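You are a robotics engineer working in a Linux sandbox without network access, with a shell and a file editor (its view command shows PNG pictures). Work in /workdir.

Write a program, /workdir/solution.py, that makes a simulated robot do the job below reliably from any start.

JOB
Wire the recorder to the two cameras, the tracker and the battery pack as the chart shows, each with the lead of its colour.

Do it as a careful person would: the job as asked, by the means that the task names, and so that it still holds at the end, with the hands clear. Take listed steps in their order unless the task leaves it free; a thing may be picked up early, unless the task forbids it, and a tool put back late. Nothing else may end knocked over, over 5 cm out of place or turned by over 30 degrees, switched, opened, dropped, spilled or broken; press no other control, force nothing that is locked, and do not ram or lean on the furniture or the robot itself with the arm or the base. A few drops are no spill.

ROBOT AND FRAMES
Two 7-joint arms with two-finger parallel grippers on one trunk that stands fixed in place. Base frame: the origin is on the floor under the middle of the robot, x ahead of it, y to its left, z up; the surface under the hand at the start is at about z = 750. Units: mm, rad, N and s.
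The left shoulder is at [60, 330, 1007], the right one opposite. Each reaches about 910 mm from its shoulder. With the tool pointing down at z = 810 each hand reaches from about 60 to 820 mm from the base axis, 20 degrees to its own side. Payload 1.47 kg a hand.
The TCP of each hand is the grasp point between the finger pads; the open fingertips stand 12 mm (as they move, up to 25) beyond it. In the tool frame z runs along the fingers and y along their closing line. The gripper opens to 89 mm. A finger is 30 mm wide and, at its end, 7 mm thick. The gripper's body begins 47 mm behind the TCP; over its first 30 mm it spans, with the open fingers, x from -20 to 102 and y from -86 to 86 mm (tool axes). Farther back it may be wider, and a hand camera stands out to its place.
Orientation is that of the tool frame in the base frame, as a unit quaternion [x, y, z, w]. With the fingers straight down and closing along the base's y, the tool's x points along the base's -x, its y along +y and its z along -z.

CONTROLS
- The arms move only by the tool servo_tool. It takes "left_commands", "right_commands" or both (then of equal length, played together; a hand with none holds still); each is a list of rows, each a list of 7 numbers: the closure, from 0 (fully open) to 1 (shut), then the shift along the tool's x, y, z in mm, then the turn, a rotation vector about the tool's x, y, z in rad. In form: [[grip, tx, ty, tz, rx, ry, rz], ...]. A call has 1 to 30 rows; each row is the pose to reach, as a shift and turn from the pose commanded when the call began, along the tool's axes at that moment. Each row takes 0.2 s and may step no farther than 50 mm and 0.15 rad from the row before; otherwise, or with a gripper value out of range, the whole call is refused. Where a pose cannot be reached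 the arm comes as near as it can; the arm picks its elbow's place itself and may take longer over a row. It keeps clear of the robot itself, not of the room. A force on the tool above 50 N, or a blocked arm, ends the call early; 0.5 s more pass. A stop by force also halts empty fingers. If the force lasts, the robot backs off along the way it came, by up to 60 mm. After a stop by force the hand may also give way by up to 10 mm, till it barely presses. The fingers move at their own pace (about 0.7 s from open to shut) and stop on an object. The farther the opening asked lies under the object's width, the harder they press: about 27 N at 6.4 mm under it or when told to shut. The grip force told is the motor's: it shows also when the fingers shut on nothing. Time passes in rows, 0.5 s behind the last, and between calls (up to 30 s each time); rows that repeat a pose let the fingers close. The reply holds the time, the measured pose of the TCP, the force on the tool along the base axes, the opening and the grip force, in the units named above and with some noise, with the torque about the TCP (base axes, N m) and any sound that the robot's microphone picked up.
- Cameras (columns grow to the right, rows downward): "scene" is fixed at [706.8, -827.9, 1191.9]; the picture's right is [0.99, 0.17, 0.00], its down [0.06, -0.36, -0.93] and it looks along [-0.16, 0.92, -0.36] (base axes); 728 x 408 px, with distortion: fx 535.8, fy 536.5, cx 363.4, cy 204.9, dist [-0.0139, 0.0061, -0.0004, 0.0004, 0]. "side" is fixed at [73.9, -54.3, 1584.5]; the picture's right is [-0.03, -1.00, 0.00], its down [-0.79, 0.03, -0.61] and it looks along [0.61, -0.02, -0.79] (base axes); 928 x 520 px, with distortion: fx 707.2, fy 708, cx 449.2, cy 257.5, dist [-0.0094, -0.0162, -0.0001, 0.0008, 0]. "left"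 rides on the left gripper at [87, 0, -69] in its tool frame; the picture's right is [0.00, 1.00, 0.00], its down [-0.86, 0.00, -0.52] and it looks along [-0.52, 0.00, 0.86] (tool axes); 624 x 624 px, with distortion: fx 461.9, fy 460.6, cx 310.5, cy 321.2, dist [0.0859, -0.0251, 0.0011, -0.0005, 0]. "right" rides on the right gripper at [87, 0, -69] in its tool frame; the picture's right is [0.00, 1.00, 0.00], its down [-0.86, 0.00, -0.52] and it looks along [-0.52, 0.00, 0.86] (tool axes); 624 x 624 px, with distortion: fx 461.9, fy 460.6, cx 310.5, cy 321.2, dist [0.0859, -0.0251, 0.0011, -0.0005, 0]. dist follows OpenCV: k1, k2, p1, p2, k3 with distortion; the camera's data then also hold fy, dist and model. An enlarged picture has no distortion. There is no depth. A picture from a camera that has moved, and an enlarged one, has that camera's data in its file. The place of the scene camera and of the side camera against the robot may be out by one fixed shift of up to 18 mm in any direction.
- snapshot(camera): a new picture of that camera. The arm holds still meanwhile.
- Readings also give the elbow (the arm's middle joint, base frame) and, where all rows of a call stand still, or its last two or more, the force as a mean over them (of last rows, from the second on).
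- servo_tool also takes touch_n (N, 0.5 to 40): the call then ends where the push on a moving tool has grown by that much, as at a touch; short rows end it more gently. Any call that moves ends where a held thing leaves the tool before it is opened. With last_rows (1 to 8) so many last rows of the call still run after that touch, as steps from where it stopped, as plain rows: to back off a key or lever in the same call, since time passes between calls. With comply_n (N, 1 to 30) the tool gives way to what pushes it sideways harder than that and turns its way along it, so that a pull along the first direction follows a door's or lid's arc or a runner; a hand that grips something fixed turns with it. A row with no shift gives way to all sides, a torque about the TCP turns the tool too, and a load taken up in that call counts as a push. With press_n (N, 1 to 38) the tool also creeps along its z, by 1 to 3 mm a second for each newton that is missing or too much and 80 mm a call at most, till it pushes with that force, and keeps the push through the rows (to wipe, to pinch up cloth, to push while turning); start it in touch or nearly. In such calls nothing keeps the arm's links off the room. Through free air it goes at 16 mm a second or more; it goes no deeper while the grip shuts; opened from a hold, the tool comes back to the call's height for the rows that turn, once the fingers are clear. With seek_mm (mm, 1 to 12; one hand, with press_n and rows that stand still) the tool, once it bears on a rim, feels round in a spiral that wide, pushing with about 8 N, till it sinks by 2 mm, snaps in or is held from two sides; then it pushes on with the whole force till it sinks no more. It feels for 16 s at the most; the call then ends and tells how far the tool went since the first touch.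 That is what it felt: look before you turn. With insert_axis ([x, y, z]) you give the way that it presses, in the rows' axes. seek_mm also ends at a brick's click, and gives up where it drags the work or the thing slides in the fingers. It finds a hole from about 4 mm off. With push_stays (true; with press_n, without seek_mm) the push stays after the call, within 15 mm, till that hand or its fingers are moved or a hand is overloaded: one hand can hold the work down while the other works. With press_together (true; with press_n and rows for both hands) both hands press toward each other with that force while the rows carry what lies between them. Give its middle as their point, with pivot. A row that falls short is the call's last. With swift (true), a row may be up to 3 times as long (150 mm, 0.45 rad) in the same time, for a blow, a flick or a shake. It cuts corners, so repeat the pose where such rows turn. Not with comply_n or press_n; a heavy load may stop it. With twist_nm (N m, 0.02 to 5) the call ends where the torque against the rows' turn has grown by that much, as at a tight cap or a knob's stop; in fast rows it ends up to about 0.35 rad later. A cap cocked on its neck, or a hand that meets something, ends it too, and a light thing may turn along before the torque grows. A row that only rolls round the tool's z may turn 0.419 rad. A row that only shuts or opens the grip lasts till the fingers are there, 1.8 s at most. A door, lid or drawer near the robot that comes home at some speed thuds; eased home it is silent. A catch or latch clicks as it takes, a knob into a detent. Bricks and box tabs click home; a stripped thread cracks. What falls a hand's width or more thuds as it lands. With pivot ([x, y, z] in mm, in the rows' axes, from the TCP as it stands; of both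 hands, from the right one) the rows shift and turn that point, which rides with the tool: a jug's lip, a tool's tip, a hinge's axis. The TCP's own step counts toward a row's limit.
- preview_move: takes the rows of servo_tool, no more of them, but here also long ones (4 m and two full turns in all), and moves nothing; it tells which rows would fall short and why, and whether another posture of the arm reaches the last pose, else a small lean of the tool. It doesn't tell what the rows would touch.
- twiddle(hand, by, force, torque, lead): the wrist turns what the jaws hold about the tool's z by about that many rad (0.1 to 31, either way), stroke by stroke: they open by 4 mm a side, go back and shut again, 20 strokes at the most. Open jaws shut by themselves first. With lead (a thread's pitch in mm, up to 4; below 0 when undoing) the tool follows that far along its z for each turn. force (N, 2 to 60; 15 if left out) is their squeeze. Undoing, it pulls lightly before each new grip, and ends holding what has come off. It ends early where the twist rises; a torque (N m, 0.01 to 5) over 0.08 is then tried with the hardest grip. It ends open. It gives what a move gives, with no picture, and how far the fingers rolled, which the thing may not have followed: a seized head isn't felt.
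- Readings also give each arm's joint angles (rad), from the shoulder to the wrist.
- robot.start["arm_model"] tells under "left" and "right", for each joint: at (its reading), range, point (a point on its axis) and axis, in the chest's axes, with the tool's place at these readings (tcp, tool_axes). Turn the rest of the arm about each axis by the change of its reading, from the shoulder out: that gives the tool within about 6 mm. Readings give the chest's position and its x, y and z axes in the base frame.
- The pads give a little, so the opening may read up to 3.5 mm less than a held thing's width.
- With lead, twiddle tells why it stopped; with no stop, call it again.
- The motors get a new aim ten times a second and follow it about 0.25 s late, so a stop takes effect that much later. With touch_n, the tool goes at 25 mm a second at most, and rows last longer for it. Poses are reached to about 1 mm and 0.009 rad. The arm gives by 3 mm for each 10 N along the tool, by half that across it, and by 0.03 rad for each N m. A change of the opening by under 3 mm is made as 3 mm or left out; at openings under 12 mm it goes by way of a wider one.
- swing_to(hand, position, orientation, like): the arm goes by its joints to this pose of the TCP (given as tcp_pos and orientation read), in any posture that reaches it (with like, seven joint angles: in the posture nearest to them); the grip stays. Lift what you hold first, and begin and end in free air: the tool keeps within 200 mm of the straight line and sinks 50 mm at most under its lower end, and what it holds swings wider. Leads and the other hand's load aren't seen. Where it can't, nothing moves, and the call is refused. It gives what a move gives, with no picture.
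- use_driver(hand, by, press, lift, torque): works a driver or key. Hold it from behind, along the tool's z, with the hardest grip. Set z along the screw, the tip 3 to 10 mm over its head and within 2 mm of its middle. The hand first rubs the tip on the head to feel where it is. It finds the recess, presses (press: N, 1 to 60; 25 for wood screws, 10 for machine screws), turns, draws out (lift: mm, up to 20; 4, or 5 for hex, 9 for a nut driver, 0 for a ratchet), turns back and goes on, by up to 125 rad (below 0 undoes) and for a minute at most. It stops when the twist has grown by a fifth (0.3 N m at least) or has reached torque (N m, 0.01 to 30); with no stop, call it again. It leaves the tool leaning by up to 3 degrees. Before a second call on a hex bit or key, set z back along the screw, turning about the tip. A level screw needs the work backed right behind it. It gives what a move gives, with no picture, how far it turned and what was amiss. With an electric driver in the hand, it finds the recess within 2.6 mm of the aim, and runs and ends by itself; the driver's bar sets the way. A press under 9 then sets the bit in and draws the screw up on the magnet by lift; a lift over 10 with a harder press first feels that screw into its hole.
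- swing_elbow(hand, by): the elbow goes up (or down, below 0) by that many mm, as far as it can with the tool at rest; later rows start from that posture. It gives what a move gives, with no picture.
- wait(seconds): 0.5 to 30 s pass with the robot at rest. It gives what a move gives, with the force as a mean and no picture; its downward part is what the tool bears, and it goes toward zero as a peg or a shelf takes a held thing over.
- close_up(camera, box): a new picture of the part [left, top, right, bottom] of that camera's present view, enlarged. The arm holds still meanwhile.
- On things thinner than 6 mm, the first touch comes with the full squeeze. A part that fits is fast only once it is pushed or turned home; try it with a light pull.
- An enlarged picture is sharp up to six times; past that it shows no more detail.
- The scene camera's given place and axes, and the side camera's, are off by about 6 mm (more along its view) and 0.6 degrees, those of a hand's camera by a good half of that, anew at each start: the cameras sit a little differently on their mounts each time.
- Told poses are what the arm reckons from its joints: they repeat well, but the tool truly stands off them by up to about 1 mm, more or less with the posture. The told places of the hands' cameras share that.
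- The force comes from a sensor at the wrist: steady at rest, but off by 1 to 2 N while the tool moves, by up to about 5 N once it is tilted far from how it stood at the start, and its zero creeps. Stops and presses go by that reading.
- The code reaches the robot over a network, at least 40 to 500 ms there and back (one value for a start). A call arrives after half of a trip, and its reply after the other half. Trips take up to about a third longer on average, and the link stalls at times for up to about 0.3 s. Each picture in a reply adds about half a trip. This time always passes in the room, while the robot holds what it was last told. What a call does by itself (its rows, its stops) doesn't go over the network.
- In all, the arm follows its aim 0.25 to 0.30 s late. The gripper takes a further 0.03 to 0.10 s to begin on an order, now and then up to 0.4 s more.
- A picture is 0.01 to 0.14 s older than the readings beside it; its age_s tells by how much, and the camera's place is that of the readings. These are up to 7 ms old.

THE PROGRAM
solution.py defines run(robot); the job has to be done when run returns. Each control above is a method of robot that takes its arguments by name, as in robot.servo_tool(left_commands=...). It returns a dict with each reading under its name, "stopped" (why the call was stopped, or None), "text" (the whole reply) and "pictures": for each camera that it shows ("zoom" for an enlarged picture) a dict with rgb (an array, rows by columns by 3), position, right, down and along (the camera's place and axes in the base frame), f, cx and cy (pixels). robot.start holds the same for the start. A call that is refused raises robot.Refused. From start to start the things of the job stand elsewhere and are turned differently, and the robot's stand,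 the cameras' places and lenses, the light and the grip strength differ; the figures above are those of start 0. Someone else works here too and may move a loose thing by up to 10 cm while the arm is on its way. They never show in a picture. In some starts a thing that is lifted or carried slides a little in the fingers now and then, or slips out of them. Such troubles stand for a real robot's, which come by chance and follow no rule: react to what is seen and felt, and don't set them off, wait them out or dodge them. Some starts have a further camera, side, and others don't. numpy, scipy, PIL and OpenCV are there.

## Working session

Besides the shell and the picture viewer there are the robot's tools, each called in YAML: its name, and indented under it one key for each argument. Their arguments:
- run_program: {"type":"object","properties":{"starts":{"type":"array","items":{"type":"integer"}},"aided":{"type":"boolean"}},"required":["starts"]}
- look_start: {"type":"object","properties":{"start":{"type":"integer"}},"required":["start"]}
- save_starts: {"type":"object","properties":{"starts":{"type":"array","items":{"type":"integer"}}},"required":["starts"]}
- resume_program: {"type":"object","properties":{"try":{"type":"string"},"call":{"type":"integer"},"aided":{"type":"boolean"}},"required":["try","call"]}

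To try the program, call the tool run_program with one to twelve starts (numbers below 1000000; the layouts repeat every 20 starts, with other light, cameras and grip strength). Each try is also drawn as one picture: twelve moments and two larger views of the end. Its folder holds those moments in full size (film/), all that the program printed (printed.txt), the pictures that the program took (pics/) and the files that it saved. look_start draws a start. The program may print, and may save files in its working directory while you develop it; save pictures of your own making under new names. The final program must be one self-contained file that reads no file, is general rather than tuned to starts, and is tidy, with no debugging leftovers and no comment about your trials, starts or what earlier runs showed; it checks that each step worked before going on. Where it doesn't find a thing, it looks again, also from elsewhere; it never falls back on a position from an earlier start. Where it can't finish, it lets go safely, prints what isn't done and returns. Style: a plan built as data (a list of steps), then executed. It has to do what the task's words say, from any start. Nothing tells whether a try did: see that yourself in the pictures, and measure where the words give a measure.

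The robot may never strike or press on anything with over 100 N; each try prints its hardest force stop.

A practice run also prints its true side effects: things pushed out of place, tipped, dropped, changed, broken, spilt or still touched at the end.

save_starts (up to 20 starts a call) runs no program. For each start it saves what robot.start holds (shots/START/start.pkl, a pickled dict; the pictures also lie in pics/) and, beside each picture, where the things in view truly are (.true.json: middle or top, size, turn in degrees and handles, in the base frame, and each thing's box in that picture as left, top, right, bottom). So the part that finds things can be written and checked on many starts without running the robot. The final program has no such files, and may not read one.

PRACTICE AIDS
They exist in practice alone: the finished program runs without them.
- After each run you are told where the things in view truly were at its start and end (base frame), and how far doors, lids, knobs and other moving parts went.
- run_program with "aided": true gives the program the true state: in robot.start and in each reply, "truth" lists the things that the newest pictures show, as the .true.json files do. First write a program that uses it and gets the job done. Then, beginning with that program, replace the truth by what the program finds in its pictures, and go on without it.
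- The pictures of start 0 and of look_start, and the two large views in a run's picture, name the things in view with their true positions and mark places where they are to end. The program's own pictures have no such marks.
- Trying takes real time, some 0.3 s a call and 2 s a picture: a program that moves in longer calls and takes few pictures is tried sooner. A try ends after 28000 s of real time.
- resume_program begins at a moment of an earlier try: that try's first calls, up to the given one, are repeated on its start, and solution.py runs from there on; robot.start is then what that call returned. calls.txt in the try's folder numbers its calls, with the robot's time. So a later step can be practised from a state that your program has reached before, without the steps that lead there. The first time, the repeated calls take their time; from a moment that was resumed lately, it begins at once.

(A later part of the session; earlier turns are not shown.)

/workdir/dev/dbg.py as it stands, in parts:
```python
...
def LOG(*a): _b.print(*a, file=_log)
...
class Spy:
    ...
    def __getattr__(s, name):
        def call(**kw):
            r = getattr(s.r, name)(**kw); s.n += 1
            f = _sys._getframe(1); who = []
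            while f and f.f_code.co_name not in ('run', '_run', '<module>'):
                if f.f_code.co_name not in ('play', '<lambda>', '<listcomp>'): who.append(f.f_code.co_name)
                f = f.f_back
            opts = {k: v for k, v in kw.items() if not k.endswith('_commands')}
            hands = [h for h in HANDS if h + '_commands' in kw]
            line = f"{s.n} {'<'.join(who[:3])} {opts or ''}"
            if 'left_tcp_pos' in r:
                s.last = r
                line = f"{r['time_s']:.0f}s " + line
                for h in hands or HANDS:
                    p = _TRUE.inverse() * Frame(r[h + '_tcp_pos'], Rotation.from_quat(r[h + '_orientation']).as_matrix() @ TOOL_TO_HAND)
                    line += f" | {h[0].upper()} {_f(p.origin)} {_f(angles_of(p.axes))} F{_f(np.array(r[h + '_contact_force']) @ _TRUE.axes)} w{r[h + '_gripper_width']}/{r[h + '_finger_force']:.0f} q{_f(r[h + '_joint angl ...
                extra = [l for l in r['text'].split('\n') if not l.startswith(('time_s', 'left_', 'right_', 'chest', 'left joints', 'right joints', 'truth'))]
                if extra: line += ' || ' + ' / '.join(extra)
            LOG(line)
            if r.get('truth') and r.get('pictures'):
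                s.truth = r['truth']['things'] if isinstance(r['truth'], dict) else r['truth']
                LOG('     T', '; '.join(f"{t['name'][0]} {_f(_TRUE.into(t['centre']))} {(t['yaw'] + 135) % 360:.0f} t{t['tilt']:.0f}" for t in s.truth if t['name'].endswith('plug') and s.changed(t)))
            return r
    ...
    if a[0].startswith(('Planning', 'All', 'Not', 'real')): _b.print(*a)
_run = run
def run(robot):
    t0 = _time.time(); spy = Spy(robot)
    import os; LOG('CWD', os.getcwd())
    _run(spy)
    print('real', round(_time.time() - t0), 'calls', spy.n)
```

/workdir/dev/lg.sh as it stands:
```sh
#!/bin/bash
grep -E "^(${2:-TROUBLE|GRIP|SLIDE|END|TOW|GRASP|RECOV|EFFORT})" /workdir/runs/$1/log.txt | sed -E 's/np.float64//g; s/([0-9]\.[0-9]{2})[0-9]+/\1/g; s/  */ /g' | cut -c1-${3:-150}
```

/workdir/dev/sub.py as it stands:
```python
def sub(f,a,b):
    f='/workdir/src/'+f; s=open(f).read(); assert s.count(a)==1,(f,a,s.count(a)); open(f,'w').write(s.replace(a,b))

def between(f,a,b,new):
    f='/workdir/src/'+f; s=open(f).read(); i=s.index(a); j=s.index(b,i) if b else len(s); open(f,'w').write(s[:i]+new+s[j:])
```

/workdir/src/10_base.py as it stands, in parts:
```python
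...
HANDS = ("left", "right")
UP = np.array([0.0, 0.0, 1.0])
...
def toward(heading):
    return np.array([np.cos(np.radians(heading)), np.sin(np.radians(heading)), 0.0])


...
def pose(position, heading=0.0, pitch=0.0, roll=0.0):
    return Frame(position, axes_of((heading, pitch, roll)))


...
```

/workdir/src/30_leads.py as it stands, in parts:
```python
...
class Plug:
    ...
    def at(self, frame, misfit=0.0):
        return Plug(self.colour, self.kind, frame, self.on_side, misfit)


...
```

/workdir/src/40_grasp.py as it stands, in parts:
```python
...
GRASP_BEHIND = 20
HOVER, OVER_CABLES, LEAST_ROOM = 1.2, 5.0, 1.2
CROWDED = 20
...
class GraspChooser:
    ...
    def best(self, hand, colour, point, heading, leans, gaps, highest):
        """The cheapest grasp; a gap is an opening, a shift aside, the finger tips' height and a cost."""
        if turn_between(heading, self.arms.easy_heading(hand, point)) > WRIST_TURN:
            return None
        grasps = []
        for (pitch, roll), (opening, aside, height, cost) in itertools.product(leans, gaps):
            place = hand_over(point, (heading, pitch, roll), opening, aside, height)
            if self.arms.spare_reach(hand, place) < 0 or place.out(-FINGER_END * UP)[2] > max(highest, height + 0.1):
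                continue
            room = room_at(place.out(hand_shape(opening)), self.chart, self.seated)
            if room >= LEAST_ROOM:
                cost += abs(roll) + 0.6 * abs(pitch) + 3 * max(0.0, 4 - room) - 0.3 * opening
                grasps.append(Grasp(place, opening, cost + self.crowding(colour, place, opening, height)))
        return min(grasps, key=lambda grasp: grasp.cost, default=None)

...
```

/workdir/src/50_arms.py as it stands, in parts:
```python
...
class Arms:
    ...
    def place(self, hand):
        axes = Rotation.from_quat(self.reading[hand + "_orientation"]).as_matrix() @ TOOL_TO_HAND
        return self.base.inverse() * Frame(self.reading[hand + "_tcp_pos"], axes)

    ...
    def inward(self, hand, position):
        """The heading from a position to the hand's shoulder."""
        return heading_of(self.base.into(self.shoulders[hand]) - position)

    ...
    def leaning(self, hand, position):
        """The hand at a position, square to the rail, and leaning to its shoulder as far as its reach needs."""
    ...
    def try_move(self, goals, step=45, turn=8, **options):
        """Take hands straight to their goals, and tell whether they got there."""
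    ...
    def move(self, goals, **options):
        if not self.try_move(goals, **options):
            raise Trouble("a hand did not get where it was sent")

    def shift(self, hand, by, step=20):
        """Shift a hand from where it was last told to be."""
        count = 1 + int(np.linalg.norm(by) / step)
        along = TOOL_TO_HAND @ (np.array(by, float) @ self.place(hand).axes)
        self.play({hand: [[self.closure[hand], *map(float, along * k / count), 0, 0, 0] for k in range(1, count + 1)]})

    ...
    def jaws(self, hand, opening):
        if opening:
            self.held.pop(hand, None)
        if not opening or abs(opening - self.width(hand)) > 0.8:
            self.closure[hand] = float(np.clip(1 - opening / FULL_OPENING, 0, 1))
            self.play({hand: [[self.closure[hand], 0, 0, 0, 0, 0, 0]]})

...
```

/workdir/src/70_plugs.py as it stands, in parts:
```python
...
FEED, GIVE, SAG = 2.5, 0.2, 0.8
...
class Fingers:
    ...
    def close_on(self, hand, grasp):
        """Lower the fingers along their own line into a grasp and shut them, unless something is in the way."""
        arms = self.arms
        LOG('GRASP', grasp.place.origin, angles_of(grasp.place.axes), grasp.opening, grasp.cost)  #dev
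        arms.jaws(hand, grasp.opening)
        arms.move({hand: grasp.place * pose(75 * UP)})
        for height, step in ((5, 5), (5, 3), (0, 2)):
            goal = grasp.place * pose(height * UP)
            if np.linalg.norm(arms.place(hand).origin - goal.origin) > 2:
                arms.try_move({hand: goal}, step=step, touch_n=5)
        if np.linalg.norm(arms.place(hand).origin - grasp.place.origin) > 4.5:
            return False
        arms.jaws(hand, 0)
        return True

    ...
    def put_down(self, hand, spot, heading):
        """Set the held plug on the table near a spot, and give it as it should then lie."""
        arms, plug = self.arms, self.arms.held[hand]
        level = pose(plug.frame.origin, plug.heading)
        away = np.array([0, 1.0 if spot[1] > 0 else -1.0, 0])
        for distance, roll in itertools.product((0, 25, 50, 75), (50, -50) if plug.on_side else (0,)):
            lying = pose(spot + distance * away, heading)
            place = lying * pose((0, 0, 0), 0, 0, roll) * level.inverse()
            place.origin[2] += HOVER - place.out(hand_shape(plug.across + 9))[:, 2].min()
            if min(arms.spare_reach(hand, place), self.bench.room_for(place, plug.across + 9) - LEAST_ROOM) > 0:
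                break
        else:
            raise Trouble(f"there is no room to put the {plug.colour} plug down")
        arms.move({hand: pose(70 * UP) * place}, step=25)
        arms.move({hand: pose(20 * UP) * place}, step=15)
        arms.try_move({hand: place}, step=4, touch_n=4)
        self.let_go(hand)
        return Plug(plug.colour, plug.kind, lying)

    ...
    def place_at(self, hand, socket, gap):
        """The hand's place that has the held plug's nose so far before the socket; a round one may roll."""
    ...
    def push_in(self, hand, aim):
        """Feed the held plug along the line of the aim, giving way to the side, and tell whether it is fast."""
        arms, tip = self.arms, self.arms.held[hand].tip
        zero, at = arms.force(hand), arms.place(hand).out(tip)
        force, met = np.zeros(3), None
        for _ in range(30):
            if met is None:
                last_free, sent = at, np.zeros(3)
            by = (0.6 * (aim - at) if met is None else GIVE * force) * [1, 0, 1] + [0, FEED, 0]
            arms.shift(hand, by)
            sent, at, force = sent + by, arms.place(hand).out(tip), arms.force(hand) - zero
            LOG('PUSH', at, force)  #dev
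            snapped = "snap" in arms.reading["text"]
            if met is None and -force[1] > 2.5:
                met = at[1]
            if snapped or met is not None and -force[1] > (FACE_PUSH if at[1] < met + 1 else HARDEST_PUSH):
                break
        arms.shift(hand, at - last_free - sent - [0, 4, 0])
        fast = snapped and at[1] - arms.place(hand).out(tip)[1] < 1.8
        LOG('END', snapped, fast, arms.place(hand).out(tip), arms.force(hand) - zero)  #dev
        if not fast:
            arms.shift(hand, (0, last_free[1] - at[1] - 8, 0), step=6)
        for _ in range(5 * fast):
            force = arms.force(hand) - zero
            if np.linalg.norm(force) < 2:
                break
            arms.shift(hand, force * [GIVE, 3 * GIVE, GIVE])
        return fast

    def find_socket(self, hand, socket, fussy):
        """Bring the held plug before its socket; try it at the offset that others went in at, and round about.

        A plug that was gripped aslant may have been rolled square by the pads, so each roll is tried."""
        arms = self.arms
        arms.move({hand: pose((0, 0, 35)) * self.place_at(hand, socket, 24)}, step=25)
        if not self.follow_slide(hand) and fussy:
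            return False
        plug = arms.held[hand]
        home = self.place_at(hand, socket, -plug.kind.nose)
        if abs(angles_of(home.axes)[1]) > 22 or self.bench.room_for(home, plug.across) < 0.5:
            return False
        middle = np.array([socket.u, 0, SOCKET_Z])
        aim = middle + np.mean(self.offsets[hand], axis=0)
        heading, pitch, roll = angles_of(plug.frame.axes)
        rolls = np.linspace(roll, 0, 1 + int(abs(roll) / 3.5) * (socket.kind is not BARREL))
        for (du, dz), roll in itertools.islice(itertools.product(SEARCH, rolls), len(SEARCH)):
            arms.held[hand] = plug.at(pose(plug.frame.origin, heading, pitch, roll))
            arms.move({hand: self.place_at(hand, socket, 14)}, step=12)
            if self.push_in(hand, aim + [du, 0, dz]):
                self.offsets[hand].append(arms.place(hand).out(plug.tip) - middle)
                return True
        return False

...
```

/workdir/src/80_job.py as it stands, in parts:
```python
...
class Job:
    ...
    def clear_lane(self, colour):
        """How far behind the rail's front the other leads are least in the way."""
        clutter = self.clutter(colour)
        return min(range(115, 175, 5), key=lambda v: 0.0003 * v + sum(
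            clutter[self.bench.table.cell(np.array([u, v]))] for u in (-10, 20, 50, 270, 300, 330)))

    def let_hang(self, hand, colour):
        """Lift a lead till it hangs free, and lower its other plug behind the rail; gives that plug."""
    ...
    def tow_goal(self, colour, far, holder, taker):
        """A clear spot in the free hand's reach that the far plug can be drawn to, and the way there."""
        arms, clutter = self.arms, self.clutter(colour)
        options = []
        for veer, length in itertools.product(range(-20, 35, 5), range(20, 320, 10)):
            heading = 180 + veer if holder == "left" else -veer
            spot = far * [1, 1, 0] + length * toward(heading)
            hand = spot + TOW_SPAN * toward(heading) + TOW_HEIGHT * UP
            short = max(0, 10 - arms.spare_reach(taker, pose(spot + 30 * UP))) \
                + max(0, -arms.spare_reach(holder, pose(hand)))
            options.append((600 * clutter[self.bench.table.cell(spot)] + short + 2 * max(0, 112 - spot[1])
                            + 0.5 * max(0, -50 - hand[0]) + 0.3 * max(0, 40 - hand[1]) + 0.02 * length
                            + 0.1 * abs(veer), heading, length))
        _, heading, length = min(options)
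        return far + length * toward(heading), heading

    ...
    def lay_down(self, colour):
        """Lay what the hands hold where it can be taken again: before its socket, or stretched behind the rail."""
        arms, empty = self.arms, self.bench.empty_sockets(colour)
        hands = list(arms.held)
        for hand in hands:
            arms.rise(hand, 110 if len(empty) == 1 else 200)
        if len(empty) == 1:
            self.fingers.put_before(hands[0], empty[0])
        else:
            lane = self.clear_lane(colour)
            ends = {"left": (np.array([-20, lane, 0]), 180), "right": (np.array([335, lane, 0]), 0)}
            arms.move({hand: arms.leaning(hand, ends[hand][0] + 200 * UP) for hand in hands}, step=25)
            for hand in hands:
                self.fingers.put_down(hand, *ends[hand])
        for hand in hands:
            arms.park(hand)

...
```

```bash
cd /workdir && python3 - <<'EOF'
exec(open('/workdir/dev/sub.py').read())
sub('70_plugs.py', '''        if np.linalg.norm(arms.place(hand).origin - grasp.place.origin) > 4.5:
            return False
        arms.jaws(hand, 0)
''', '''        lacking = grasp.place.origin - arms.place(hand).origin
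        if np.linalg.norm(lacking) > 4.5:
            return False
        if np.linalg.norm(lacking) > 1:
            arms.shift(hand, lacking)
        arms.jaws(hand, 0)
''')
sub('40_grasp.py', 'HOVER, OVER_CABLES, LEAST_ROOM = 1.2, 5.0, 1.2', 'HOVER, OVER_CABLES, LEAST_ROOM = 1.0, 5.0, 1.2')
sub('40_grasp.py', 'cost += abs(roll) + 0.6 * abs(pitch)', 'cost += 4 * abs(roll) + 0.6 * abs(pitch)')
sub('80_job.py', '2 * max(0, 112 - spot[1])', '2 * max(0, 120 - spot[1])')
sub('70_plugs.py', '''        if not fast:
            arms.shift(hand, (0, last_free[1] - at[1] - 8, 0), step=6)
        for _ in range(5 * fast):
            force = arms.force(hand) - zero
            if np.linalg.norm(force) < 2:
                break
            arms.shift(hand, force * [GIVE, 3 * GIVE, GIVE])
        return fast
''', '''        if not fast:
            arms.shift(hand, (0, last_free[1] - at[1] - 8, 0), step=6)
        for _ in range(5):
            force = arms.force(hand) - zero
            if fast and np.linalg.norm(force) > 2:
                arms.shift(hand, force * [GIVE, 3 * GIVE, GIVE])
            elif not fast and force[1] > 4:
                arms.shift(hand, (0, -5, 0), step=3)
        return fast
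''')
sub('70_plugs.py', '''        """Feed the held plug along the line of the aim, giving way to the side, and tell whether it is fast."""
''', '''        """Feed the held plug along the line of the aim, giving way to the side, and tell whether it is fast.

        A light pull tries it. A plug that is fast is then eased of all load; any other is drawn back till free."""
''')
sub('70_plugs.py', '''            arms.move({hand: self.place_at(hand, socket, 14)}, step=12)
            if self.push_in''', '''            if not arms.try_move({hand: self.place_at(hand, socket, 14)}, step=12):
                arms.move({hand: self.place_at(hand, socket, 14)}, step=12)
            if self.push_in''')
sub('70_plugs.py', '''        away = np.array([0, 1.0 if spot[1] > 0 else -1.0, 0])
        for distance, roll in itertools.product((0, 25, 50, 75), (50, -50) if plug.on_side else (0,)):
            lying = pose(spot + distance * away, heading)
''', '''        ways = toward(90 if spot[1] > 0 else -90), toward(arms.inward(hand, spot))
        distances = sorted(itertools.product(range(0, 100, 20), repeat=2), key=sum)
        for distance, roll in itertools.product(distances, (50, -50) if plug.on_side else (0,)):
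            lying = pose(spot + np.dot(distance, ways), heading)
''')
sub('70_plugs.py', '''"""Set the held plug on the table near a spot, and give it as it should then lie."""''', '''"""Set the held plug down near a spot, clear of the rail and in reach; gives it as it should then lie."""''')
sub('80_job.py', '''            lane = self.clear_lane(colour)
            ends = {"left": (np.array([-20, lane, 0]), 180), "right": (np.array([335, lane, 0]), 0)}
            arms.move({hand: arms.leaning(hand, ends[hand][0] + 200 * UP) for hand in hands}, step=25)
''', '''            if len(hands) == 1:
                self.let_hang(hands[0], colour)
            lane = self.clear_lane(colour)
            ends = {"left": (np.array([-10, lane, 0]), 180), "right": (np.array([320, lane, 0]), 0)}
            for z in (200, 110):
                arms.move({hand: arms.leaning(hand, ends[hand][0] + z * UP) for hand in hands}, step=25)
''')
s=open('/workdir/dev/dbg.py').read()
s=s.replace("""            r = getattr(s.r, name)(**kw); s.n += 1
            f = _sys._getframe(1); who = []
            while f and f.f_code.co_name not in ('run', '_run', '<module>'):
                if f.f_code.co_name not in ('play', '<lambda>', '<listcomp>'): who.append(f.f_code.co_name)
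                f = f.f_back
""","""            f = _sys._getframe(1); who = []
            while f and f.f_code.co_name not in ('run', '_run', '<module>'):
                if f.f_code.co_name not in ('play', '<lambda>', '<listcomp>'): who.append(f.f_code.co_name)
                f = f.f_back
            r = getattr(s.r, name)(**kw); s.n += 1
            for fault in s.faults:
                if name == 'servo_tool' and fault[0] in who[:3] and who[0] == 'try_move':
                    fault[1] -= 1
                    if fault[1] == 0:
                        LOG('FAULT', fault)
                        for g in (0.6, 1.0): r = s.r.servo_tool(**{h + '_commands': [[g, 0, 0, 0, 0, 0, 0]] for h in HANDS if h[0] in fault[2]})
                        if 'left_commands' not in kw or 'right_commands' not in kw: pass
""")
s=s.replace("    import os; LOG('CWD', os.getcwd())\n","    import os; spy.faults = [list(f) for f in FAULTS.get(int(os.getcwd().split('start')[-1]), [])]\n")
s=s.replace("_run = run\n","""_run = run
FAULTS = {
    60: [('take_second', 2, 'l'), ('carry', 10, 'l')],
    63: [('carry', 1, 'l'), ('carry', 11, 'r')],
    64: [('carry', 2, 'lr'), ('find_socket', 7, 'r')],
    65: [('find_socket', 3, 'r'), ('carry', 11, 'l')],
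    66: [('find_socket', 1, 'l'), ('take_second', 9, 'l')],
    68: [('carry', 3, 'r'), ('find_socket', 15, 'r')],
    70: [('carry', 4, 'lr'), ('take_second', 7, 'l')],
    73: [('carry', 2, 'l'), ('find_socket', 11, 'r')],
}
""")
open('/workdir/dev/dbg.py','w').write(s)
EOF
dev/build.sh; python3 dev/lint.py
```

```text
undefined set()
unused ['last'] ['_']
unknown members set()
long [1503, 1506, 1519, 1528, 1529, 1530, 1535]
```

run_program:
  starts: [60,63,64,65,66,68,70,73]
  aided: true

```text
start 60: the program ran to its end; ended at 1597 s after 836 calls; force stops 0; side effects: none; picture: runs/026_start60/film.png
truly, at the start (base frame, mm): yellow lead middle [623.0, 4.0, 753.0]; yellow plug middle [783.0, -101.0, 757.0], turned -126.0 degrees; yellow plug middle [462.0, 110.0, 757.0], turned 57.0 degrees; red lead middle [638.0, -93.0, 752.0]; red plug middle [488.0, 25.0, 755.0], turned 52.0 degrees; red plug middle [787.0, -209.0, 755.0], turned -128.0 degrees; blue lead middle [725.0, 32.0, 752.0]; blue plug middle [857.0, -106.0, 755.0], turned -136.0 degrees; blue plug middle [594.0, 168.0, 755.0], turned 44.0 degrees; green lead middle [695.0, -26.0, 752.0]; green plug middle [563.0, 111.0, 756.0], turned 44.0 degrees; green plug middle [829.0, -161.0, 756.0], turned -132.0 degrees; wiring chart middle [792.0, 158.0, 883.0], turned -44.0 degrees
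truly, at the end (base frame, mm): yellow lead middle [386.0, -116.0, 768.0]; yellow plug middle [507.0, -102.0, 787.0], turned -43.0 degrees; yellow plug middle [391.0, 16.0, 786.0], turned -45.0 degrees; red lead middle [530.0, -260.0, 765.0]; red plug middle [534.0, -131.0, 786.0], turned -45.0 degrees; red plug middle [646.0, -245.0, 786.0], turned -45.0 degrees; blue lead middle [444.0, -175.0, 767.0]; blue plug middle [562.0, -159.0, 786.0], turned -45.0 degrees; blue plug middle [448.0, -47.0, 785.0], turned -45.0 degrees; green lead middle [586.0, -317.0, 769.0]; green plug middle [591.0, -187.0, 786.0], turned -45.0 degrees; green plug middle [708.0, -304.0, 786.0], turned -45.0 degrees; shipping label middle [877.0, -340.0, 825.0], turned -45.0 degrees; camera box middle [785.0, -439.0, 771.0], turned -41.0 degrees; label feeder middle [895.0, -321.0, 787.0], turned -45.0 degrees; return carton left bottom flap middle [905.0, -594.0, 759.0], turned to 0.0 degrees (shut 90.0, open 0.0)
truly, parts that move: return carton left bottom flap turns from 90 (shut) to 0 (open) degrees: 0 at the start, 0 to 0 on the way, 0 at the end; return carton left wall turns from 90 (shut) to 0 (open) degrees: 2 at the start, 2 to 2 on the way, 2 at the end
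Planning anew: the blue plug slipped out of the left hand.
Planning anew: the blue plug slipped out of the left hand.
Planning anew: the blue plug could not be gripped.
All four leads are plugged in.
real 1125 calls 832

start 63: the program ran to its end; ended at 837 s after 481 calls; force stops 0; side effects: none; picture: runs/026_start63/film.png
truly, at the start (base frame, mm): yellow lead middle [652.0, 42.0, 753.0]; yellow plug middle [794.0, -88.0, 757.0], turned -132.0 degrees; yellow plug middle [509.0, 171.0, 757.0], turned 48.0 degrees; red lead middle [605.0, -61.0, 752.0]; red plug middle [489.0, 90.0, 755.0], turned 38.0 degrees; red plug middle [722.0, -210.0, 755.0], turned -142.0 degrees; blue lead middle [722.0, 32.0, 752.0]; blue plug middle [859.0, -100.0, 755.0], turned -134.0 degrees; blue plug middle [587.0, 164.0, 755.0], turned 46.0 degrees; green lead middle [715.0, -56.0, 752.0]; green plug middle [582.0, 82.0, 756.0], turned 44.0 degrees; green plug middle [850.0, -190.0, 756.0], turned -136.0 degrees
truly, at the end (base frame, mm): yellow lead middle [384.0, -115.0, 767.0]; yellow plug middle [507.0, -101.0, 786.0], turned -45.0 degrees; yellow plug middle [391.0, 16.0, 786.0], turned -45.0 degrees; red lead middle [535.0, -259.0, 764.0]; red plug middle [534.0, -131.0, 786.0], turned -45.0 degrees; red plug middle [646.0, -245.0, 786.0], turned -45.0 degrees; blue lead middle [442.0, -174.0, 768.0]; blue plug middle [562.0, -159.0, 786.0], turned -46.0 degrees; blue plug middle [448.0, -47.0, 786.0], turned -45.0 degrees; green lead middle [589.0, -318.0, 767.0]; green plug middle [591.0, -187.0, 786.0], turned -45.0 degrees; green plug middle [707.0, -304.0, 786.0], turned -45.0 degrees; shipping label middle [877.0, -340.0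, 825.0], turned -45.0 degrees; camera box middle [785.0, -439.0, 771.0], turned -41.0 degrees; label feeder middle [895.0, -321.0, 787.0], turned -45.0 degrees; return carton left bottom flap middle [905.0, -594.0, 759.0], turned to 0.0 degrees (shut 90.0, open 0.0)
truly, parts that move: return carton left bottom flap turns from 90 (shut) to 0 (open) degrees: 0 at the start, 0 to 0 on the way, 0 at the end; return carton left wall turns from 90 (shut) to 0 (open) degrees: 2 at the start, 2 to 2 on the way, 2 at the end
Planning anew: the green plug slipped out of the left hand.
Planning anew: the red plug slipped out of the right hand.
All four leads are plugged in.
real 647 calls 477

start 64: the program ran to its end; ended at 960 s after 601 calls; force stops 0; side effects: none; picture: runs/026_start64/film.png
truly, at the start (base frame, mm): yellow lead middle [625.0, 16.0, 753.0]; yellow plug middle [782.0, -87.0, 757.0], turned -117.0 degrees; yellow plug middle [482.0, 142.0, 757.0], turned 49.0 degrees; red lead middle [634.0, -108.0, 752.0]; red plug middle [504.0, 31.0, 755.0], turned 43.0 degrees; red plug middle [763.0, -246.0, 755.0], turned -137.0 degrees; blue lead middle [744.0, 7.0, 752.0]; blue plug middle [879.0, -127.0, 755.0], turned -135.0 degrees; blue plug middle [609.0, 140.0, 755.0], turned 45.0 degrees; green lead middle [709.0, -48.0, 752.0]; green plug middle [578.0, 91.0, 756.0], turned 40.0 degrees; green plug middle [846.0, -182.0, 756.0], turned -134.0 degrees
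truly, at the end (base frame, mm): yellow lead middle [385.0, -112.0, 764.0]; yellow plug middle [507.0, -101.0, 786.0], turned -45.0 degrees; yellow plug middle [391.0, 16.0, 786.0], turned -45.0 degrees; red lead middle [528.0, -260.0, 768.0]; red plug middle [534.0, -131.0, 785.0], turned -45.0 degrees; red plug middle [646.0, -245.0, 786.0], turned -45.0 degrees; blue lead middle [443.0, -174.0, 767.0]; blue plug middle [562.0, -159.0, 786.0], turned -45.0 degrees; blue plug middle [449.0, -47.0, 786.0], turned -45.0 degrees; green lead middle [587.0, -317.0, 767.0]; green plug middle [591.0, -187.0, 786.0], turned -45.0 degrees; green plug middle [707.0, -304.0, 786.0], turned -45.0 degrees; shipping label middle [877.0, -340.0, 825.0], turned -45.0 degrees; camera box middle [785.0, -439.0, 771.0], turned -41.0 degrees; label feeder middle [895.0, -321.0, 787.0], turned -45.0 degrees; return carton left bottom flap middle [905.0, -594.0, 759.0], turned to 0.0 degrees (shut 90.0, open 0.0)
truly, parts that move: return carton left bottom flap turns from 90 (shut) to 0 (open) degrees: 0 at the start, 0 to 0 on the way, 0 at the end; return carton left wall turns from 90 (shut) to 0 (open) degrees: 2 at the start, 2 to 2 on the way, 2 at the end
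Planning anew: the yellow plug slipped out of the left hand.
Planning anew: the blue plug slipped out of the right hand.
All four leads are plugged in.
real 752 calls 597

start 65: the program ran to its end; ended at 953 s after 556 calls; force stops 0; side effects: none; picture: runs/026_start65/film.png
truly, at the start (base frame, mm): yellow lead middle [635.0, 0.0, 756.0]; yellow plug middle [784.0, -111.0, 758.0], turned -118.0 degrees; yellow plug middle [508.0, 141.0, 757.0], turned 42.0 degrees; red lead middle [583.0, -29.0, 752.0]; red plug middle [462.0, 119.0, 755.0], turned 39.0 degrees; red plug middle [703.0, -175.0, 755.0], turned -141.0 degrees; blue lead middle [719.0, -52.0, 752.0]; blue plug middle [808.0, -216.0, 755.0], turned -140.0 degrees; blue plug middle [636.0, 114.0, 755.0], turned 28.0 degrees; green lead middle [699.0, -59.0, 753.0]; green plug middle [537.0, 9.0, 756.0], turned 90.0 degrees; green plug middle [839.0, -182.0, 756.0], turned -130.0 degrees
truly, at the end (base frame, mm): yellow lead middle [386.0, -116.0, 767.0]; yellow plug middle [507.0, -101.0, 786.0], turned -45.0 degrees; yellow plug middle [391.0, 16.0, 786.0], turned -45.0 degrees; red lead middle [529.0, -260.0, 768.0]; red plug middle [534.0, -131.0, 786.0], turned -45.0 degrees; red plug middle [646.0, -245.0, 786.0], turned -45.0 degrees; blue lead middle [446.0, -175.0, 767.0]; blue plug middle [562.0, -159.0, 786.0], turned -45.0 degrees; blue plug middle [448.0, -47.0, 786.0], turned -45.0 degrees; green lead middle [588.0, -319.0, 767.0]; green plug middle [591.0, -187.0, 786.0], turned -45.0 degrees; green plug middle [708.0, -304.0, 786.0], turned -45.0 degrees; shipping label middle [877.0, -340.0, 825.0], turned -45.0 degrees; camera box middle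 [785.0, -439.0, 771.0], turned -41.0 degrees; label feeder middle [895.0, -321.0, 787.0], turned -45.0 degrees; return carton left bottom flap middle [905.0, -594.0, 759.0], turned to 0.0 degrees (shut 90.0, open 0.0)
truly, parts that move: return carton left bottom flap turns from 90 (shut) to 0 (open) degrees: 0 at the start, 0 to 0 on the way, 0 at the end; return carton left wall turns from 90 (shut) to 0 (open) degrees: 2 at the start, 2 to 2 on the way, 2 at the end
Planning anew: the yellow plug slipped out of the right hand.
Planning anew: the blue plug slipped out of the left hand.
All four leads are plugged in.
real 752 calls 552

start 66: the program ran to its end; ended at 929 s after 549 calls; force stops 0; side effects: none; picture: runs/026_start66/film.png
truly, at the start (base frame, mm): yellow lead middle [630.0, 18.0, 753.0]; yellow plug middle [786.0, -87.0, 757.0], turned -138.0 degrees; yellow plug middle [497.0, 152.0, 757.0], turned 29.0 degrees; red lead middle [599.0, -35.0, 752.0]; red plug middle [465.0, 100.0, 755.0], turned 45.0 degrees; red plug middle [732.0, -170.0, 755.0], turned -135.0 degrees; blue lead middle [747.0, -11.0, 752.0]; blue plug middle [874.0, -153.0, 755.0], turned -139.0 degrees; blue plug middle [637.0, 143.0, 755.0], turned 26.0 degrees; green lead middle [644.0, 45.0, 753.0]; green plug middle [544.0, 204.0, 756.0], turned 29.0 degrees; green plug middle [749.0, -111.0, 756.0], turned -137.0 degrees
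truly, at the end (base frame, mm): yellow lead middle [385.0, -116.0, 767.0]; yellow plug middle [507.0, -102.0, 786.0], turned -45.0 degrees; yellow plug middle [391.0, 16.0, 786.0], turned -45.0 degrees; red lead middle [528.0, -259.0, 768.0]; red plug middle [534.0, -130.0, 786.0], turned -45.0 degrees; red plug middle [646.0, -245.0, 786.0], turned -45.0 degrees; blue lead middle [443.0, -175.0, 768.0]; blue plug middle [562.0, -159.0, 786.0], turned -45.0 degrees; blue plug middle [448.0, -47.0, 786.0], turned -45.0 degrees; green lead middle [590.0, -318.0, 766.0]; green plug middle [591.0, -187.0, 786.0], turned -45.0 degrees; green plug middle [708.0, -304.0, 786.0], turned -45.0 degrees; shipping label middle [877.0, -340.0, 825.0], turned -45.0 degrees; camera box middle [785.0, -439.0, 771.0], turned -41.0 degrees; label feeder middle [895.0, -321.0, 787.0], turned -45.0 degrees; return carton left wall middle [969.0, -530.0, 759.0], turned to 2.0 degrees (shut 90.0, open 0.0)
truly, parts that move: return carton left bottom flap turns from 90 (shut) to 0 (open) degrees: 0 at the start, 0 to 0 on the way, 0 at the end; return carton left wall turns from 90 (shut) to 0 (open) degrees: 2 at the start, 2 to 2 on the way, 2 at the end
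Planning anew: the green plug slipped out of the left hand.
All four leads are plugged in.
real 747 calls 545

start 68: the program ran to its end; ended at 851 s after 534 calls; force stops 0; side effects: none; picture: runs/026_start68/film.png
truly, at the start (base frame, mm): yellow lead middle [691.0, 74.0, 753.0]; yellow plug middle [827.0, -62.0, 757.0], turned -130.0 degrees; yellow plug middle [570.0, 225.0, 757.0], turned 35.0 degrees; red lead middle [660.0, -100.0, 752.0]; red plug middle [544.0, 52.0, 755.0], turned 37.0 degrees; red plug middle [775.0, -250.0, 755.0], turned -143.0 degrees; blue lead middle [775.0, -28.0, 752.0]; blue plug middle [883.0, -185.0, 755.0], turned -145.0 degrees; blue plug middle [668.0, 129.0, 755.0], turned 35.0 degrees; green lead middle [650.0, 10.0, 752.0]; green plug middle [522.0, 151.0, 756.0], turned 42.0 degrees; green plug middle [779.0, -131.0, 756.0], turned -138.0 degrees
truly, at the end (base frame, mm): yellow lead middle [385.0, -115.0, 767.0]; yellow plug middle [507.0, -101.0, 786.0], turned -45.0 degrees; yellow plug middle [391.0, 16.0, 786.0], turned -45.0 degrees; red lead middle [533.0, -259.0, 764.0]; red plug middle [534.0, -131.0, 786.0], turned -45.0 degrees; red plug middle [646.0, -245.0, 786.0], turned -45.0 degrees; blue lead middle [443.0, -175.0, 768.0]; blue plug middle [562.0, -159.0, 786.0], turned -45.0 degrees; blue plug middle [448.0, -47.0, 786.0], turned -45.0 degrees; green lead middle [585.0, -317.0, 768.0]; green plug middle [591.0, -187.0, 786.0], turned -45.0 degrees; green plug middle [707.0, -304.0, 786.0], turned -45.0 degrees; shipping label middle [877.0, -340.0, 825.0], turned -45.0 degrees; camera box middle [785.0, -439.0, 771.0], turned -41.0 degrees; label feeder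 middle [895.0, -321.0, 787.0], turned -45.0 degrees; return carton left bottom flap middle [905.0, -594.0, 759.0], turned to 0.0 degrees (shut 90.0, open 0.0)
truly, parts that move: return carton left bottom flap turns from 90 (shut) to 0 (open) degrees: 0 at the start, 0 to 0 on the way, 0 at the end; return carton left wall turns from 90 (shut) to 0 (open) degrees: 2 at the start, 2 to 2 on the way, 2 at the end
Planning anew: the red plug slipped out of the right hand.
Planning anew: the blue plug slipped out of the right hand.
All four leads are plugged in.
real 665 calls 530

start 70: the program ran to its end; ended at 1011 s after 557 calls; force stops 0; side effects: none; picture: runs/026_start70/film.png
truly, at the start (base frame, mm): yellow lead middle [697.0, 33.0, 753.0]; yellow plug middle [836.0, -99.0, 757.0], turned -137.0 degrees; yellow plug middle [557.0, 165.0, 757.0], turned 46.0 degrees; red lead middle [644.0, -112.0, 752.0]; red plug middle [515.0, 28.0, 755.0], turned 43.0 degrees; red plug middle [773.0, -251.0, 755.0], turned -137.0 degrees; blue lead middle [770.0, -39.0, 752.0]; blue plug middle [887.0, -189.0, 755.0], turned -141.0 degrees; blue plug middle [652.0, 108.0, 755.0], turned 39.0 degrees; green lead middle [705.0, -66.0, 752.0]; green plug middle [573.0, 72.0, 756.0], turned 44.0 degrees; green plug middle [837.0, -203.0, 756.0], turned -136.0 degrees; wiring chart middle [817.0, 143.0, 883.0], turned -49.0 degrees
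truly, at the end (base frame, mm): yellow lead middle [385.0, -116.0, 767.0]; yellow plug middle [507.0, -101.0, 786.0], turned -45.0 degrees; yellow plug middle [391.0, 16.0, 786.0], turned -45.0 degrees; red lead middle [527.0, -259.0, 767.0]; red plug middle [534.0, -131.0, 786.0], turned -45.0 degrees; red plug middle [646.0, -244.0, 786.0], turned -46.0 degrees; blue lead middle [444.0, -175.0, 768.0]; blue plug middle [562.0, -159.0, 786.0], turned -45.0 degrees; blue plug middle [448.0, -47.0, 786.0], turned -45.0 degrees; green lead middle [588.0, -318.0, 766.0]; green plug middle [707.0, -304.0, 785.0], turned -45.0 degrees; green plug middle [591.0, -187.0, 786.0], turned -45.0 degrees; shipping label middle [877.0, -339.0, 825.0], turned -45.0 degrees; camera box middle [785.0, -438.0, 771.0], turned -41.0 degrees; label feeder middle [895.0, -321.0, 787.0], turned -45.0 degrees; return carton left bottom flap middle [905.0, -594.0, 759.0], turned to 0.0 degrees (shut 90.0, open 0.0)
truly, parts that move: return carton left bottom flap turns from 90 (shut) to 0 (open) degrees: 0 at the start, 0 to 0 on the way, 0 at the end; return carton left wall turns from 90 (shut) to 0 (open) degrees: 2 at the start, 2 to 2 on the way, 2 at the end
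Planning anew: the green plug slipped out of the left hand.
Planning anew: the blue plug slipped out of the left hand.
All four leads are plugged in.
real 764 calls 553

start 73: the program ran to its end; ended at 962 s after 542 calls; force stops 0; side effects: none; picture: runs/026_start73/film.png
truly, at the start (base frame, mm): yellow lead middle [699.0, 38.0, 753.0]; yellow plug middle [814.0, -116.0, 757.0], turned -142.0 degrees; yellow plug middle [584.0, 193.0, 757.0], turned 37.0 degrees; red lead middle [601.0, -11.0, 752.0]; red plug middle [475.0, 132.0, 755.0], turned 41.0 degrees; red plug middle [726.0, -153.0, 755.0], turned -140.0 degrees; blue lead middle [779.0, -30.0, 753.0]; blue plug middle [892.0, -180.0, 755.0], turned -141.0 degrees; blue plug middle [645.0, 93.0, 755.0], turned 62.0 degrees; green lead middle [688.0, -71.0, 752.0]; green plug middle [574.0, 83.0, 756.0], turned 36.0 degrees; green plug middle [797.0, -227.0, 756.0], turned -150.0 degrees; wiring chart middle [826.0, 143.0, 883.0], turned -45.0 degrees
truly, at the end (base frame, mm): yellow lead middle [385.0, -115.0, 767.0]; yellow plug middle [507.0, -101.0, 786.0], turned -45.0 degrees; yellow plug middle [391.0, 16.0, 786.0], turned -45.0 degrees; red lead middle [531.0, -260.0, 766.0]; red plug middle [534.0, -131.0, 786.0], turned -45.0 degrees; red plug middle [646.0, -245.0, 786.0], turned -45.0 degrees; blue lead middle [444.0, -175.0, 768.0]; blue plug middle [562.0, -159.0, 786.0], turned -45.0 degrees; blue plug middle [448.0, -47.0, 786.0], turned -45.0 degrees; green lead middle [586.0, -317.0, 768.0]; green plug middle [591.0, -187.0, 786.0], turned -45.0 degrees; green plug middle [707.0, -304.0, 786.0], turned -45.0 degrees; shipping label middle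 [877.0, -340.0, 825.0], turned -45.0 degrees; camera box middle [785.0, -439.0, 771.0], turned -41.0 degrees; label feeder middle [895.0, -321.0, 787.0], turned -45.0 degrees; return carton left bottom flap middle [905.0, -594.0, 759.0], turned to 0.0 degrees (shut 90.0, open 0.0)
truly, parts that move: return carton left bottom flap turns from 90 (shut) to 0 (open) degrees: 0 at the start, 0 to 0 on the way, 0 at the end; return carton left wall turns from 90 (shut) to 0 (open) degrees: 2 at the start, 2 to 2 on the way, 2 at the end
Planning anew: the red plug slipped out of the left hand.
Planning anew: the blue plug slipped out of the right hand.
All four leads are plugged in.
real 753 calls 538
```

```bash
cd /workdir; for r in runs/026_*; do echo $r fails $(grep -c '^END False' $r/log.txt) tows $(grep -c '^TOW' $r/log.txt) drags $(grep -c '^DRAG' $r/log.txt) grasps $(grep -c '^GRASP' $r/log.txt) $(grep -E 'heard' $r/log.txt | grep -v snap | sed -E 's/.*\|\|//' | sort | uniq -c); done; dev/lg.sh 026_start60 'STEP|TROUBLE|FAULT|LEAD|SEEN|GRASP|GRIP|DRAG|TOW|SLIDE|END|     T [rgby]' 170 | sed -n '/FAULT/,$p' | sed -E 's/(\.[0-9])[0-9]/\1/g' | head -150
```

```text
runs/026_start60 fails 3 tows 8 drags 3 grasps 22 1 heard: pop
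runs/026_start63 fails 0 tows 6 drags 0 grasps 10
runs/026_start64 fails 1 tows 6 drags 2 grasps 13
runs/026_start65 fails 1 tows 5 drags 1 grasps 12
runs/026_start66 fails 0 tows 9 drags 2 grasps 11
runs/026_start68 fails 2 tows 5 drags 0 grasps 11
runs/026_start70 fails 0 tows 6 drags 1 grasps 12
runs/026_start73 fails 0 tows 5 drags 1 grasps 12
FAULT ['take_second', 0, 'l']
TROUBLE the blue plug slipped out of the left hand
STEP look over the table
 T y [359.8 182.8 7.0] 10 t90; b [138.5 189.2 6.0] 19 t87; b [-96.9 170.1 -156.0] 209 t4; g [53.0 177.1 6.0] 177 t90
LEAD red [('USB-A', array([61., 63., 6.]), -174, False, (0.1)), ('USB-C', array([441., 109., 5.]), 7, False, (0.0))] {}
LEAD green [('barrel', array([ 52., 176., 6.]), 177, False, (0.0)), ('barrel', array([435., 173., 6.]), 4, False, (0.0))] {'blue': 88, 'yellow': 273}
LEAD blue [('USB-A', array([138., 188., 6.]), 19, False, (0.1))] {}
LEAD yellow [('network', array([-15., 105., 7.]), -168, False, (0.1)), ('network', array([359., 182., 7.]), 10, False, (0.0))] {}
STEP lay the yellow lead ready
STEP take one of its plugs
SEEN yellow network False [-15.9 106.1 7. ] -167.8 0.1
GRASP [ -5.9 109.8 28.7] [-167.8 8. 4. ] 22 16.3
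 T y [360.6 182.1 7.0] 10 t90; y [-7.1 112.8 81.0] 192 t90; b [-97.7 170.8 -156.0] 209 t4
GRIP left network 16.3 [ 19.7 -0. -24.6] -1.1 0.1 [ 0. -8.0 -3.5]
STEP take its other plug
TOW [358.8 182.3 7. ] [236.6 137.9 7. ] 200
 T y [242.5 168.6 12.0] 28 t72; y [-61.6 28.6 187.0] 200 t82; g [434.1 172.2 6.0] 3 t90
SEEN yellow network False [242.7 169.6 7. ] 20.7 0.1
TOW [241.3 169.1 7. ] [215.4 154.1 7. ] 210
 T y [217.7 155.2 8.0] 27 t87; y [-60.2 -5.3 186.0] 210 t82
SEEN yellow network False [218.0 154.9 7. ] 26.9 0.0
SEEN yellow network False [218.1 155.1 7. ] 26.8 0.0
GRASP [211.4 151.7 25.7 ] [-153.1 -0. 0. ] 27 -8.1
 T y [217.0 154.5 82.0] 27 t89
GRIP right network 16.0 [-19.4 -0. -18.5] -0.8 0.1 [180. -0.1 -0.0]
STEP carry it over the rail
STEP plug it into the tracker socket
 T y [241.1 -54.8 102.0] 90 t88; y [-0.1 -49.9 69.0] 90 t90
SLIDE left [-0.1 -0.4 -1.1 -0.4 0.4] 0.1 
END False False [-0.5 7.1 36.3] [-2.6 2.2 1.9 ]
END False False [-0.3 13.3 36.5] [-2.3 8.1 4.3 ]
END False False [ 0.0 1.7 34.8] [-0.2 -0.2 0.3 ]
END True True [-0.6 13.2 36.2] [1. 4.1 1.9]
STEP plug it into the recorder NET socket
 T y [164.7 -52.0 70.0] 90 t88; y [-0.1 -11.7 36.0] 90 t90
SLIDE right [-0.7 -0.0 -0.8 -3.5 0.8] 0.1 taken
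END True True [164.3 15.2 35.7] [ 0.2 8.1 -5.3 ]
STEP check the sockets and look over the table
 T y [164.7 -12.4 35.0] 90 t92
LEAD red [('USB-A', array([61., 63., 6.]), -174, False, (0.1)), ('USB-C', array([441., 109., 5.]), 7, False, (0.0))] {}
LEAD green [('barrel', array([ 52., 176., 6.]), 177, False, (0.0)), ('barrel', array([435., 172., 6.]), 4, False, (0.0))] {'blue': 87}
LEAD blue [('USB-A', array([138., 188., 6.]), 19, False, (0.1))] {}
STEP lay the red lead ready
DRAG left [61.1 63.2 5.5 ] [ 0. 70. 0.]
GRASP [42.5 62.5 29.7] [180. -0. 0.] 32 5.1
 T r [62.2 132.6 5.0] 181 t90
LEAD red [('USB-A', array([ 62., 132., 6.]), -179, False, (0.0)), ('USB-C', array([441., 108., 5.]), 7, False, (0.0))] {}
LEAD green [('barrel', array([ 52., 176., 6.]), 177, False, (0.0)), ('barrel', array([435., 172., 6.]), 4, False, (0.0))] {'blue': 90}
LEAD blue [('USB-A', array([138., 188., 6.]), 19, False, (0.1))] {}
STEP take one of its plugs
SEEN red USB-A False [ 62.6 133.1 5.5 ] -179.0 0.0
GRASP [ 68.1 133.2 25.7 ] [-179.0 -0. 0. ] 28 -8.4
 T r [62.9 133.3 81.0] 181 t90; r [429.9 110.0 5.0] 353 t90
GRIP left USB-A 17.3 [ 19.5 0. -20.2] -1.3 0.1 [0. 0.2 0.0]
STEP take its other plug
TOW [441.0 108.4 5. ] [311.5 119.8 5. ] 175
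 T r [-2.2 146.0 190.0] 175 t91; r [311.1 121.3 5.0] 354 t89
SEEN red USB-C False [311.5 121.0 5. ] -6.3 0.0
SEEN red USB-C False [311.6 120.8 5. ] -6.3 0.0
GRASP [307.6 121.3 25.7 ] [173.6 -0. 0. ] 25 -7.5
 T r [311.1 121.3 80.0] 353 t90
GRIP right USB-C 14.1 [-19.6 -0. -20.6] -0.6 0.1 [180. 0.1 0.0]
STEP carry it over the rail
STEP plug it into the recorder CAM A socket
 T r [205.0 -47.0 70.0] 90 t90; r [445.4 -56.9 99.0] 90 t90
SLIDE left [-1.4 -0.3 -0.3 -0.8 -0.3] 0.1 
END True True [204.4 9.2 36.1] [-2.2 2.2 0.1 ]
STEP plug it into the camera A socket
 T r [205.0 -14.5 36.0] 90 t90; r [365.5 -47.7 70.0] 90 t90
SLIDE right [-0.4 -0.0 -0.2 -2.3 0.6] 0.1 
END True True [364.3 7.8 35.9] [ 2.9 6.7 -1.5 ]
STEP check the sockets and look over the table
 T r [364.8 -15.9 36.0] 90 t90
LEAD green [('barrel', array([ 52., 176., 6.]), 177, False, (0.0)), ('barrel', array([435., 172., 6.]), 4, False, (0.0))] {'blue': 88}
LEAD blue [('USB-A', array([138., 188., 6.]), 19, False, (0.1))] {}
STEP lay the blue lead ready
DRAG left [137.8 188.2 5.5 ] [ -0. -55. 0.]
GRASP [137.8 188.5 29.7 ] [-160.0 -0. 0. ] 29 -3.5
 T b [135.7 134.0 5.0] 357 t90; b [-99.8 174.3 -156.0] 194 t4
LEAD green [('barrel', array([ 52., 176., 6.]), 177, False, (0.0)), ('barrel', array([434., 172., 6.]), 4, False, (0.0))] {}
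LEAD blue [('USB-A', array([135., 133., 6.]), -4, False, (0.1))] {}
STEP take one of its plugs
SEEN blue USB-A False [136.8 134.4 5.5 ] -3.4 0.0
GRASP [131.3 134.7 25.7 ] [176.5 -0. 0. ] 28 -8.4
 T b [135.0 134.7 80.0] 357 t90; b [-94.1 168.6 -150.0] 212 t4
GRIP right USB-A 17.3 [-19.8 0. -20.8 ] -0.4 0.1 [180. -0.3 -0.0]
STEP take its other plug
TOW [ 34. 115. 0.] [ 53.9 113.2 0. ] -5
 T b [362.7 78.1 190.0] 355 t89; b [53.0 119.1 5.0] 168 t90
SEEN blue USB-C False [ 53.1 119.1 5. ] 168.2 0.1
SEEN blue USB-C False [ 53.0 119.2 5. ] 168.1 0.1
GRASP [ 57. 118.4 25.7 ] [168.1 -0. 0. ] 25 -7.5
 T b [53.7 119.9 80.0] 168 t90
GRIP left USB-C 14.1 [ 19.1 0. -20.7] -1.1 0.3 [-0. 0.1 -0.3 ]
STEP carry it over the rail
FAULT ['carry', 0, 'l']
TROUBLE the blue plug slipped out of the left hand
STEP take its other plug
TOW [ 34. 115. 0.] [ 53.9 113.2 0. ] -5
 T b [362.0 77.4 190.0] 355 t89; b [67.8 101.5 5.0] 165 t90
SEEN blue USB-C False [ 67.6 101.2 5. ] 165.2 0.1
SEEN blue USB-C False [ 67.8 101.2 5. ] 164.7 0.1
GRASP [ 68.8 102.6 28.8] [164.8 -8. 4. ] 25 16.7
 T b [57.9 108.5 79.0] 165 t90
GRIP left USB-C 14.4 [ 20.2 0. -21.1] -1.3 0.2 [-0. 8.3 -3.7]
STEP carry it over the rail
STEP plug it into the camera B socket
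 T b [325.2 -55.5 100.0] 90 t89; b [85.5 -46.3 69.0] 91 t90
SLIDE left [-0.9 -0.7 -1.0 -2.5 -1.0] 0.1 
 T b [79.8 -47.7 7.0] 86 t90
SEEN blue USB-C True [ 80.5 -47.8 7. ] 123.3 0.1
SEEN blue USB-C True [ 80.6 -47.8 7. ] 123.9 0.1
GRASP [ 82.9 -51.1 25.7 ] [123.9 -0. 0. ] 21 -6.3
 T b [83.4 -44.2 7.0] 102 t90
SEEN blue USB-C True [ 84.0 -44.9 7. ] 122.8 0.1
GRASP [ 86.2 -48.2 25.7 ] [122.8 -0. 0. ] 21 -6.3
 T b [88.3 -39.2 7.0] 94 t90
SEEN blue USB-C True [ 88.3 -39.5 7. ] 122.2 0.0
GRASP [ 90.5 -42.9 25.7 ] [122.2 -0. 0. ] 21 -6.3
 T b [98.9 -31.5 7.0] 75 t90
SEEN blue USB-C True [ 99.5 -32.1 7. ] 116.0 0.0
GRASP [102.5 -38.3 27.5] [116.0 8. 0. ] 21 -1.5
 T b [101.0 -30.8 7.0] 18 t90
SEEN blue USB-C True [101.5 -30.8 7. ] 113.8 0.1
GRASP [104.2 -37.1 27.5] [113.8 8. 0. ] 21 -1.5
TROUBLE the blue plug could not be gripped
STEP look over the table
 T y [165.4 -13.1 37.0] 92 t88; b [311.8 112.1 9.0] 7 t77; b [20.4 72.5 5.0] 252 t90; g [53.0 177.1 6.0] 178 t90
LEAD green [('barrel', array([ 51., 177., 6.]), 178, False, (0.1)), ('barrel', array([434., 172., 6.]), 4, False, (0.0))] {}
LEAD blue [('USB-C', array([19., 70., 5.]), -109, False, (0.1)), ('USB-A', array([311., 112., 6.]), 8, False, (0.0))] {}
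STEP lay the green lead ready
DRAG left [ 51.4 176.6 6.5 ] [ 27.5 -47.6 0. ]
GRASP [ 46.9 177.3 25.7 ] [178.1 -0. 0. ] 26 -5.6
 T b [312.5 112.8 9.0] 7 t77; b [19.0 72.5 5.0] 252 t90; g [72.1 128.3 7.0] 192 t89; g [438.3 172.2 6.0] 7 t90
LEAD green [('barrel', array([ 71., 128., 6.]), -168, False, (0.0)), ('barrel', array([439., 173., 6.]), 7, False, (0.0))] {}
LEAD blue [('USB-C', array([18., 71., 5.]), -109, False, (0.1)), ('USB-A', array([312., 112., 6.]), 8, False, (0.0))] {'green': 137}
STEP take one of its plugs
SEEN green barrel False [ 71.3 128.4 6.5 ] -168.2 0.0
GRASP [ 77.2 129.7 25.7 ] [-168.2 -0. 0. ] 24 -7.1
 T g [71.3 127.6 82.0] 192 t89
GRIP left barrel 12.7 [ 19.6 -0. -19.6] -0.8 0.1 [-0. -0.0 0.1]
STEP take its other plug
TOW [438.6 172.5 6.5 ] [259.3 156.8 6.5 ] 185
 T g [-53.8 128.3 190.0] 185 t89; g [247.4 158.0 6.0] 5 t90
SEEN green barrel False [248.7 158.1 6.5 ] 4.9 0.0
SEEN green barrel False [248.8 158.0 6.5 ] 4.9 0.0
GRASP [242.8 157.5 25.7 ] [-175.1 -0. 0. ] 24 -7.1
 T g [-54.5 127.6 190.0] 185 t89; g [248.1 157.3 81.0] 5 t90
GRIP right barrel 12.7 [-20.4 -0. -19.5] -0.7 0.1 [180. 0.2 -0.0]
STEP carry it over the rail
```

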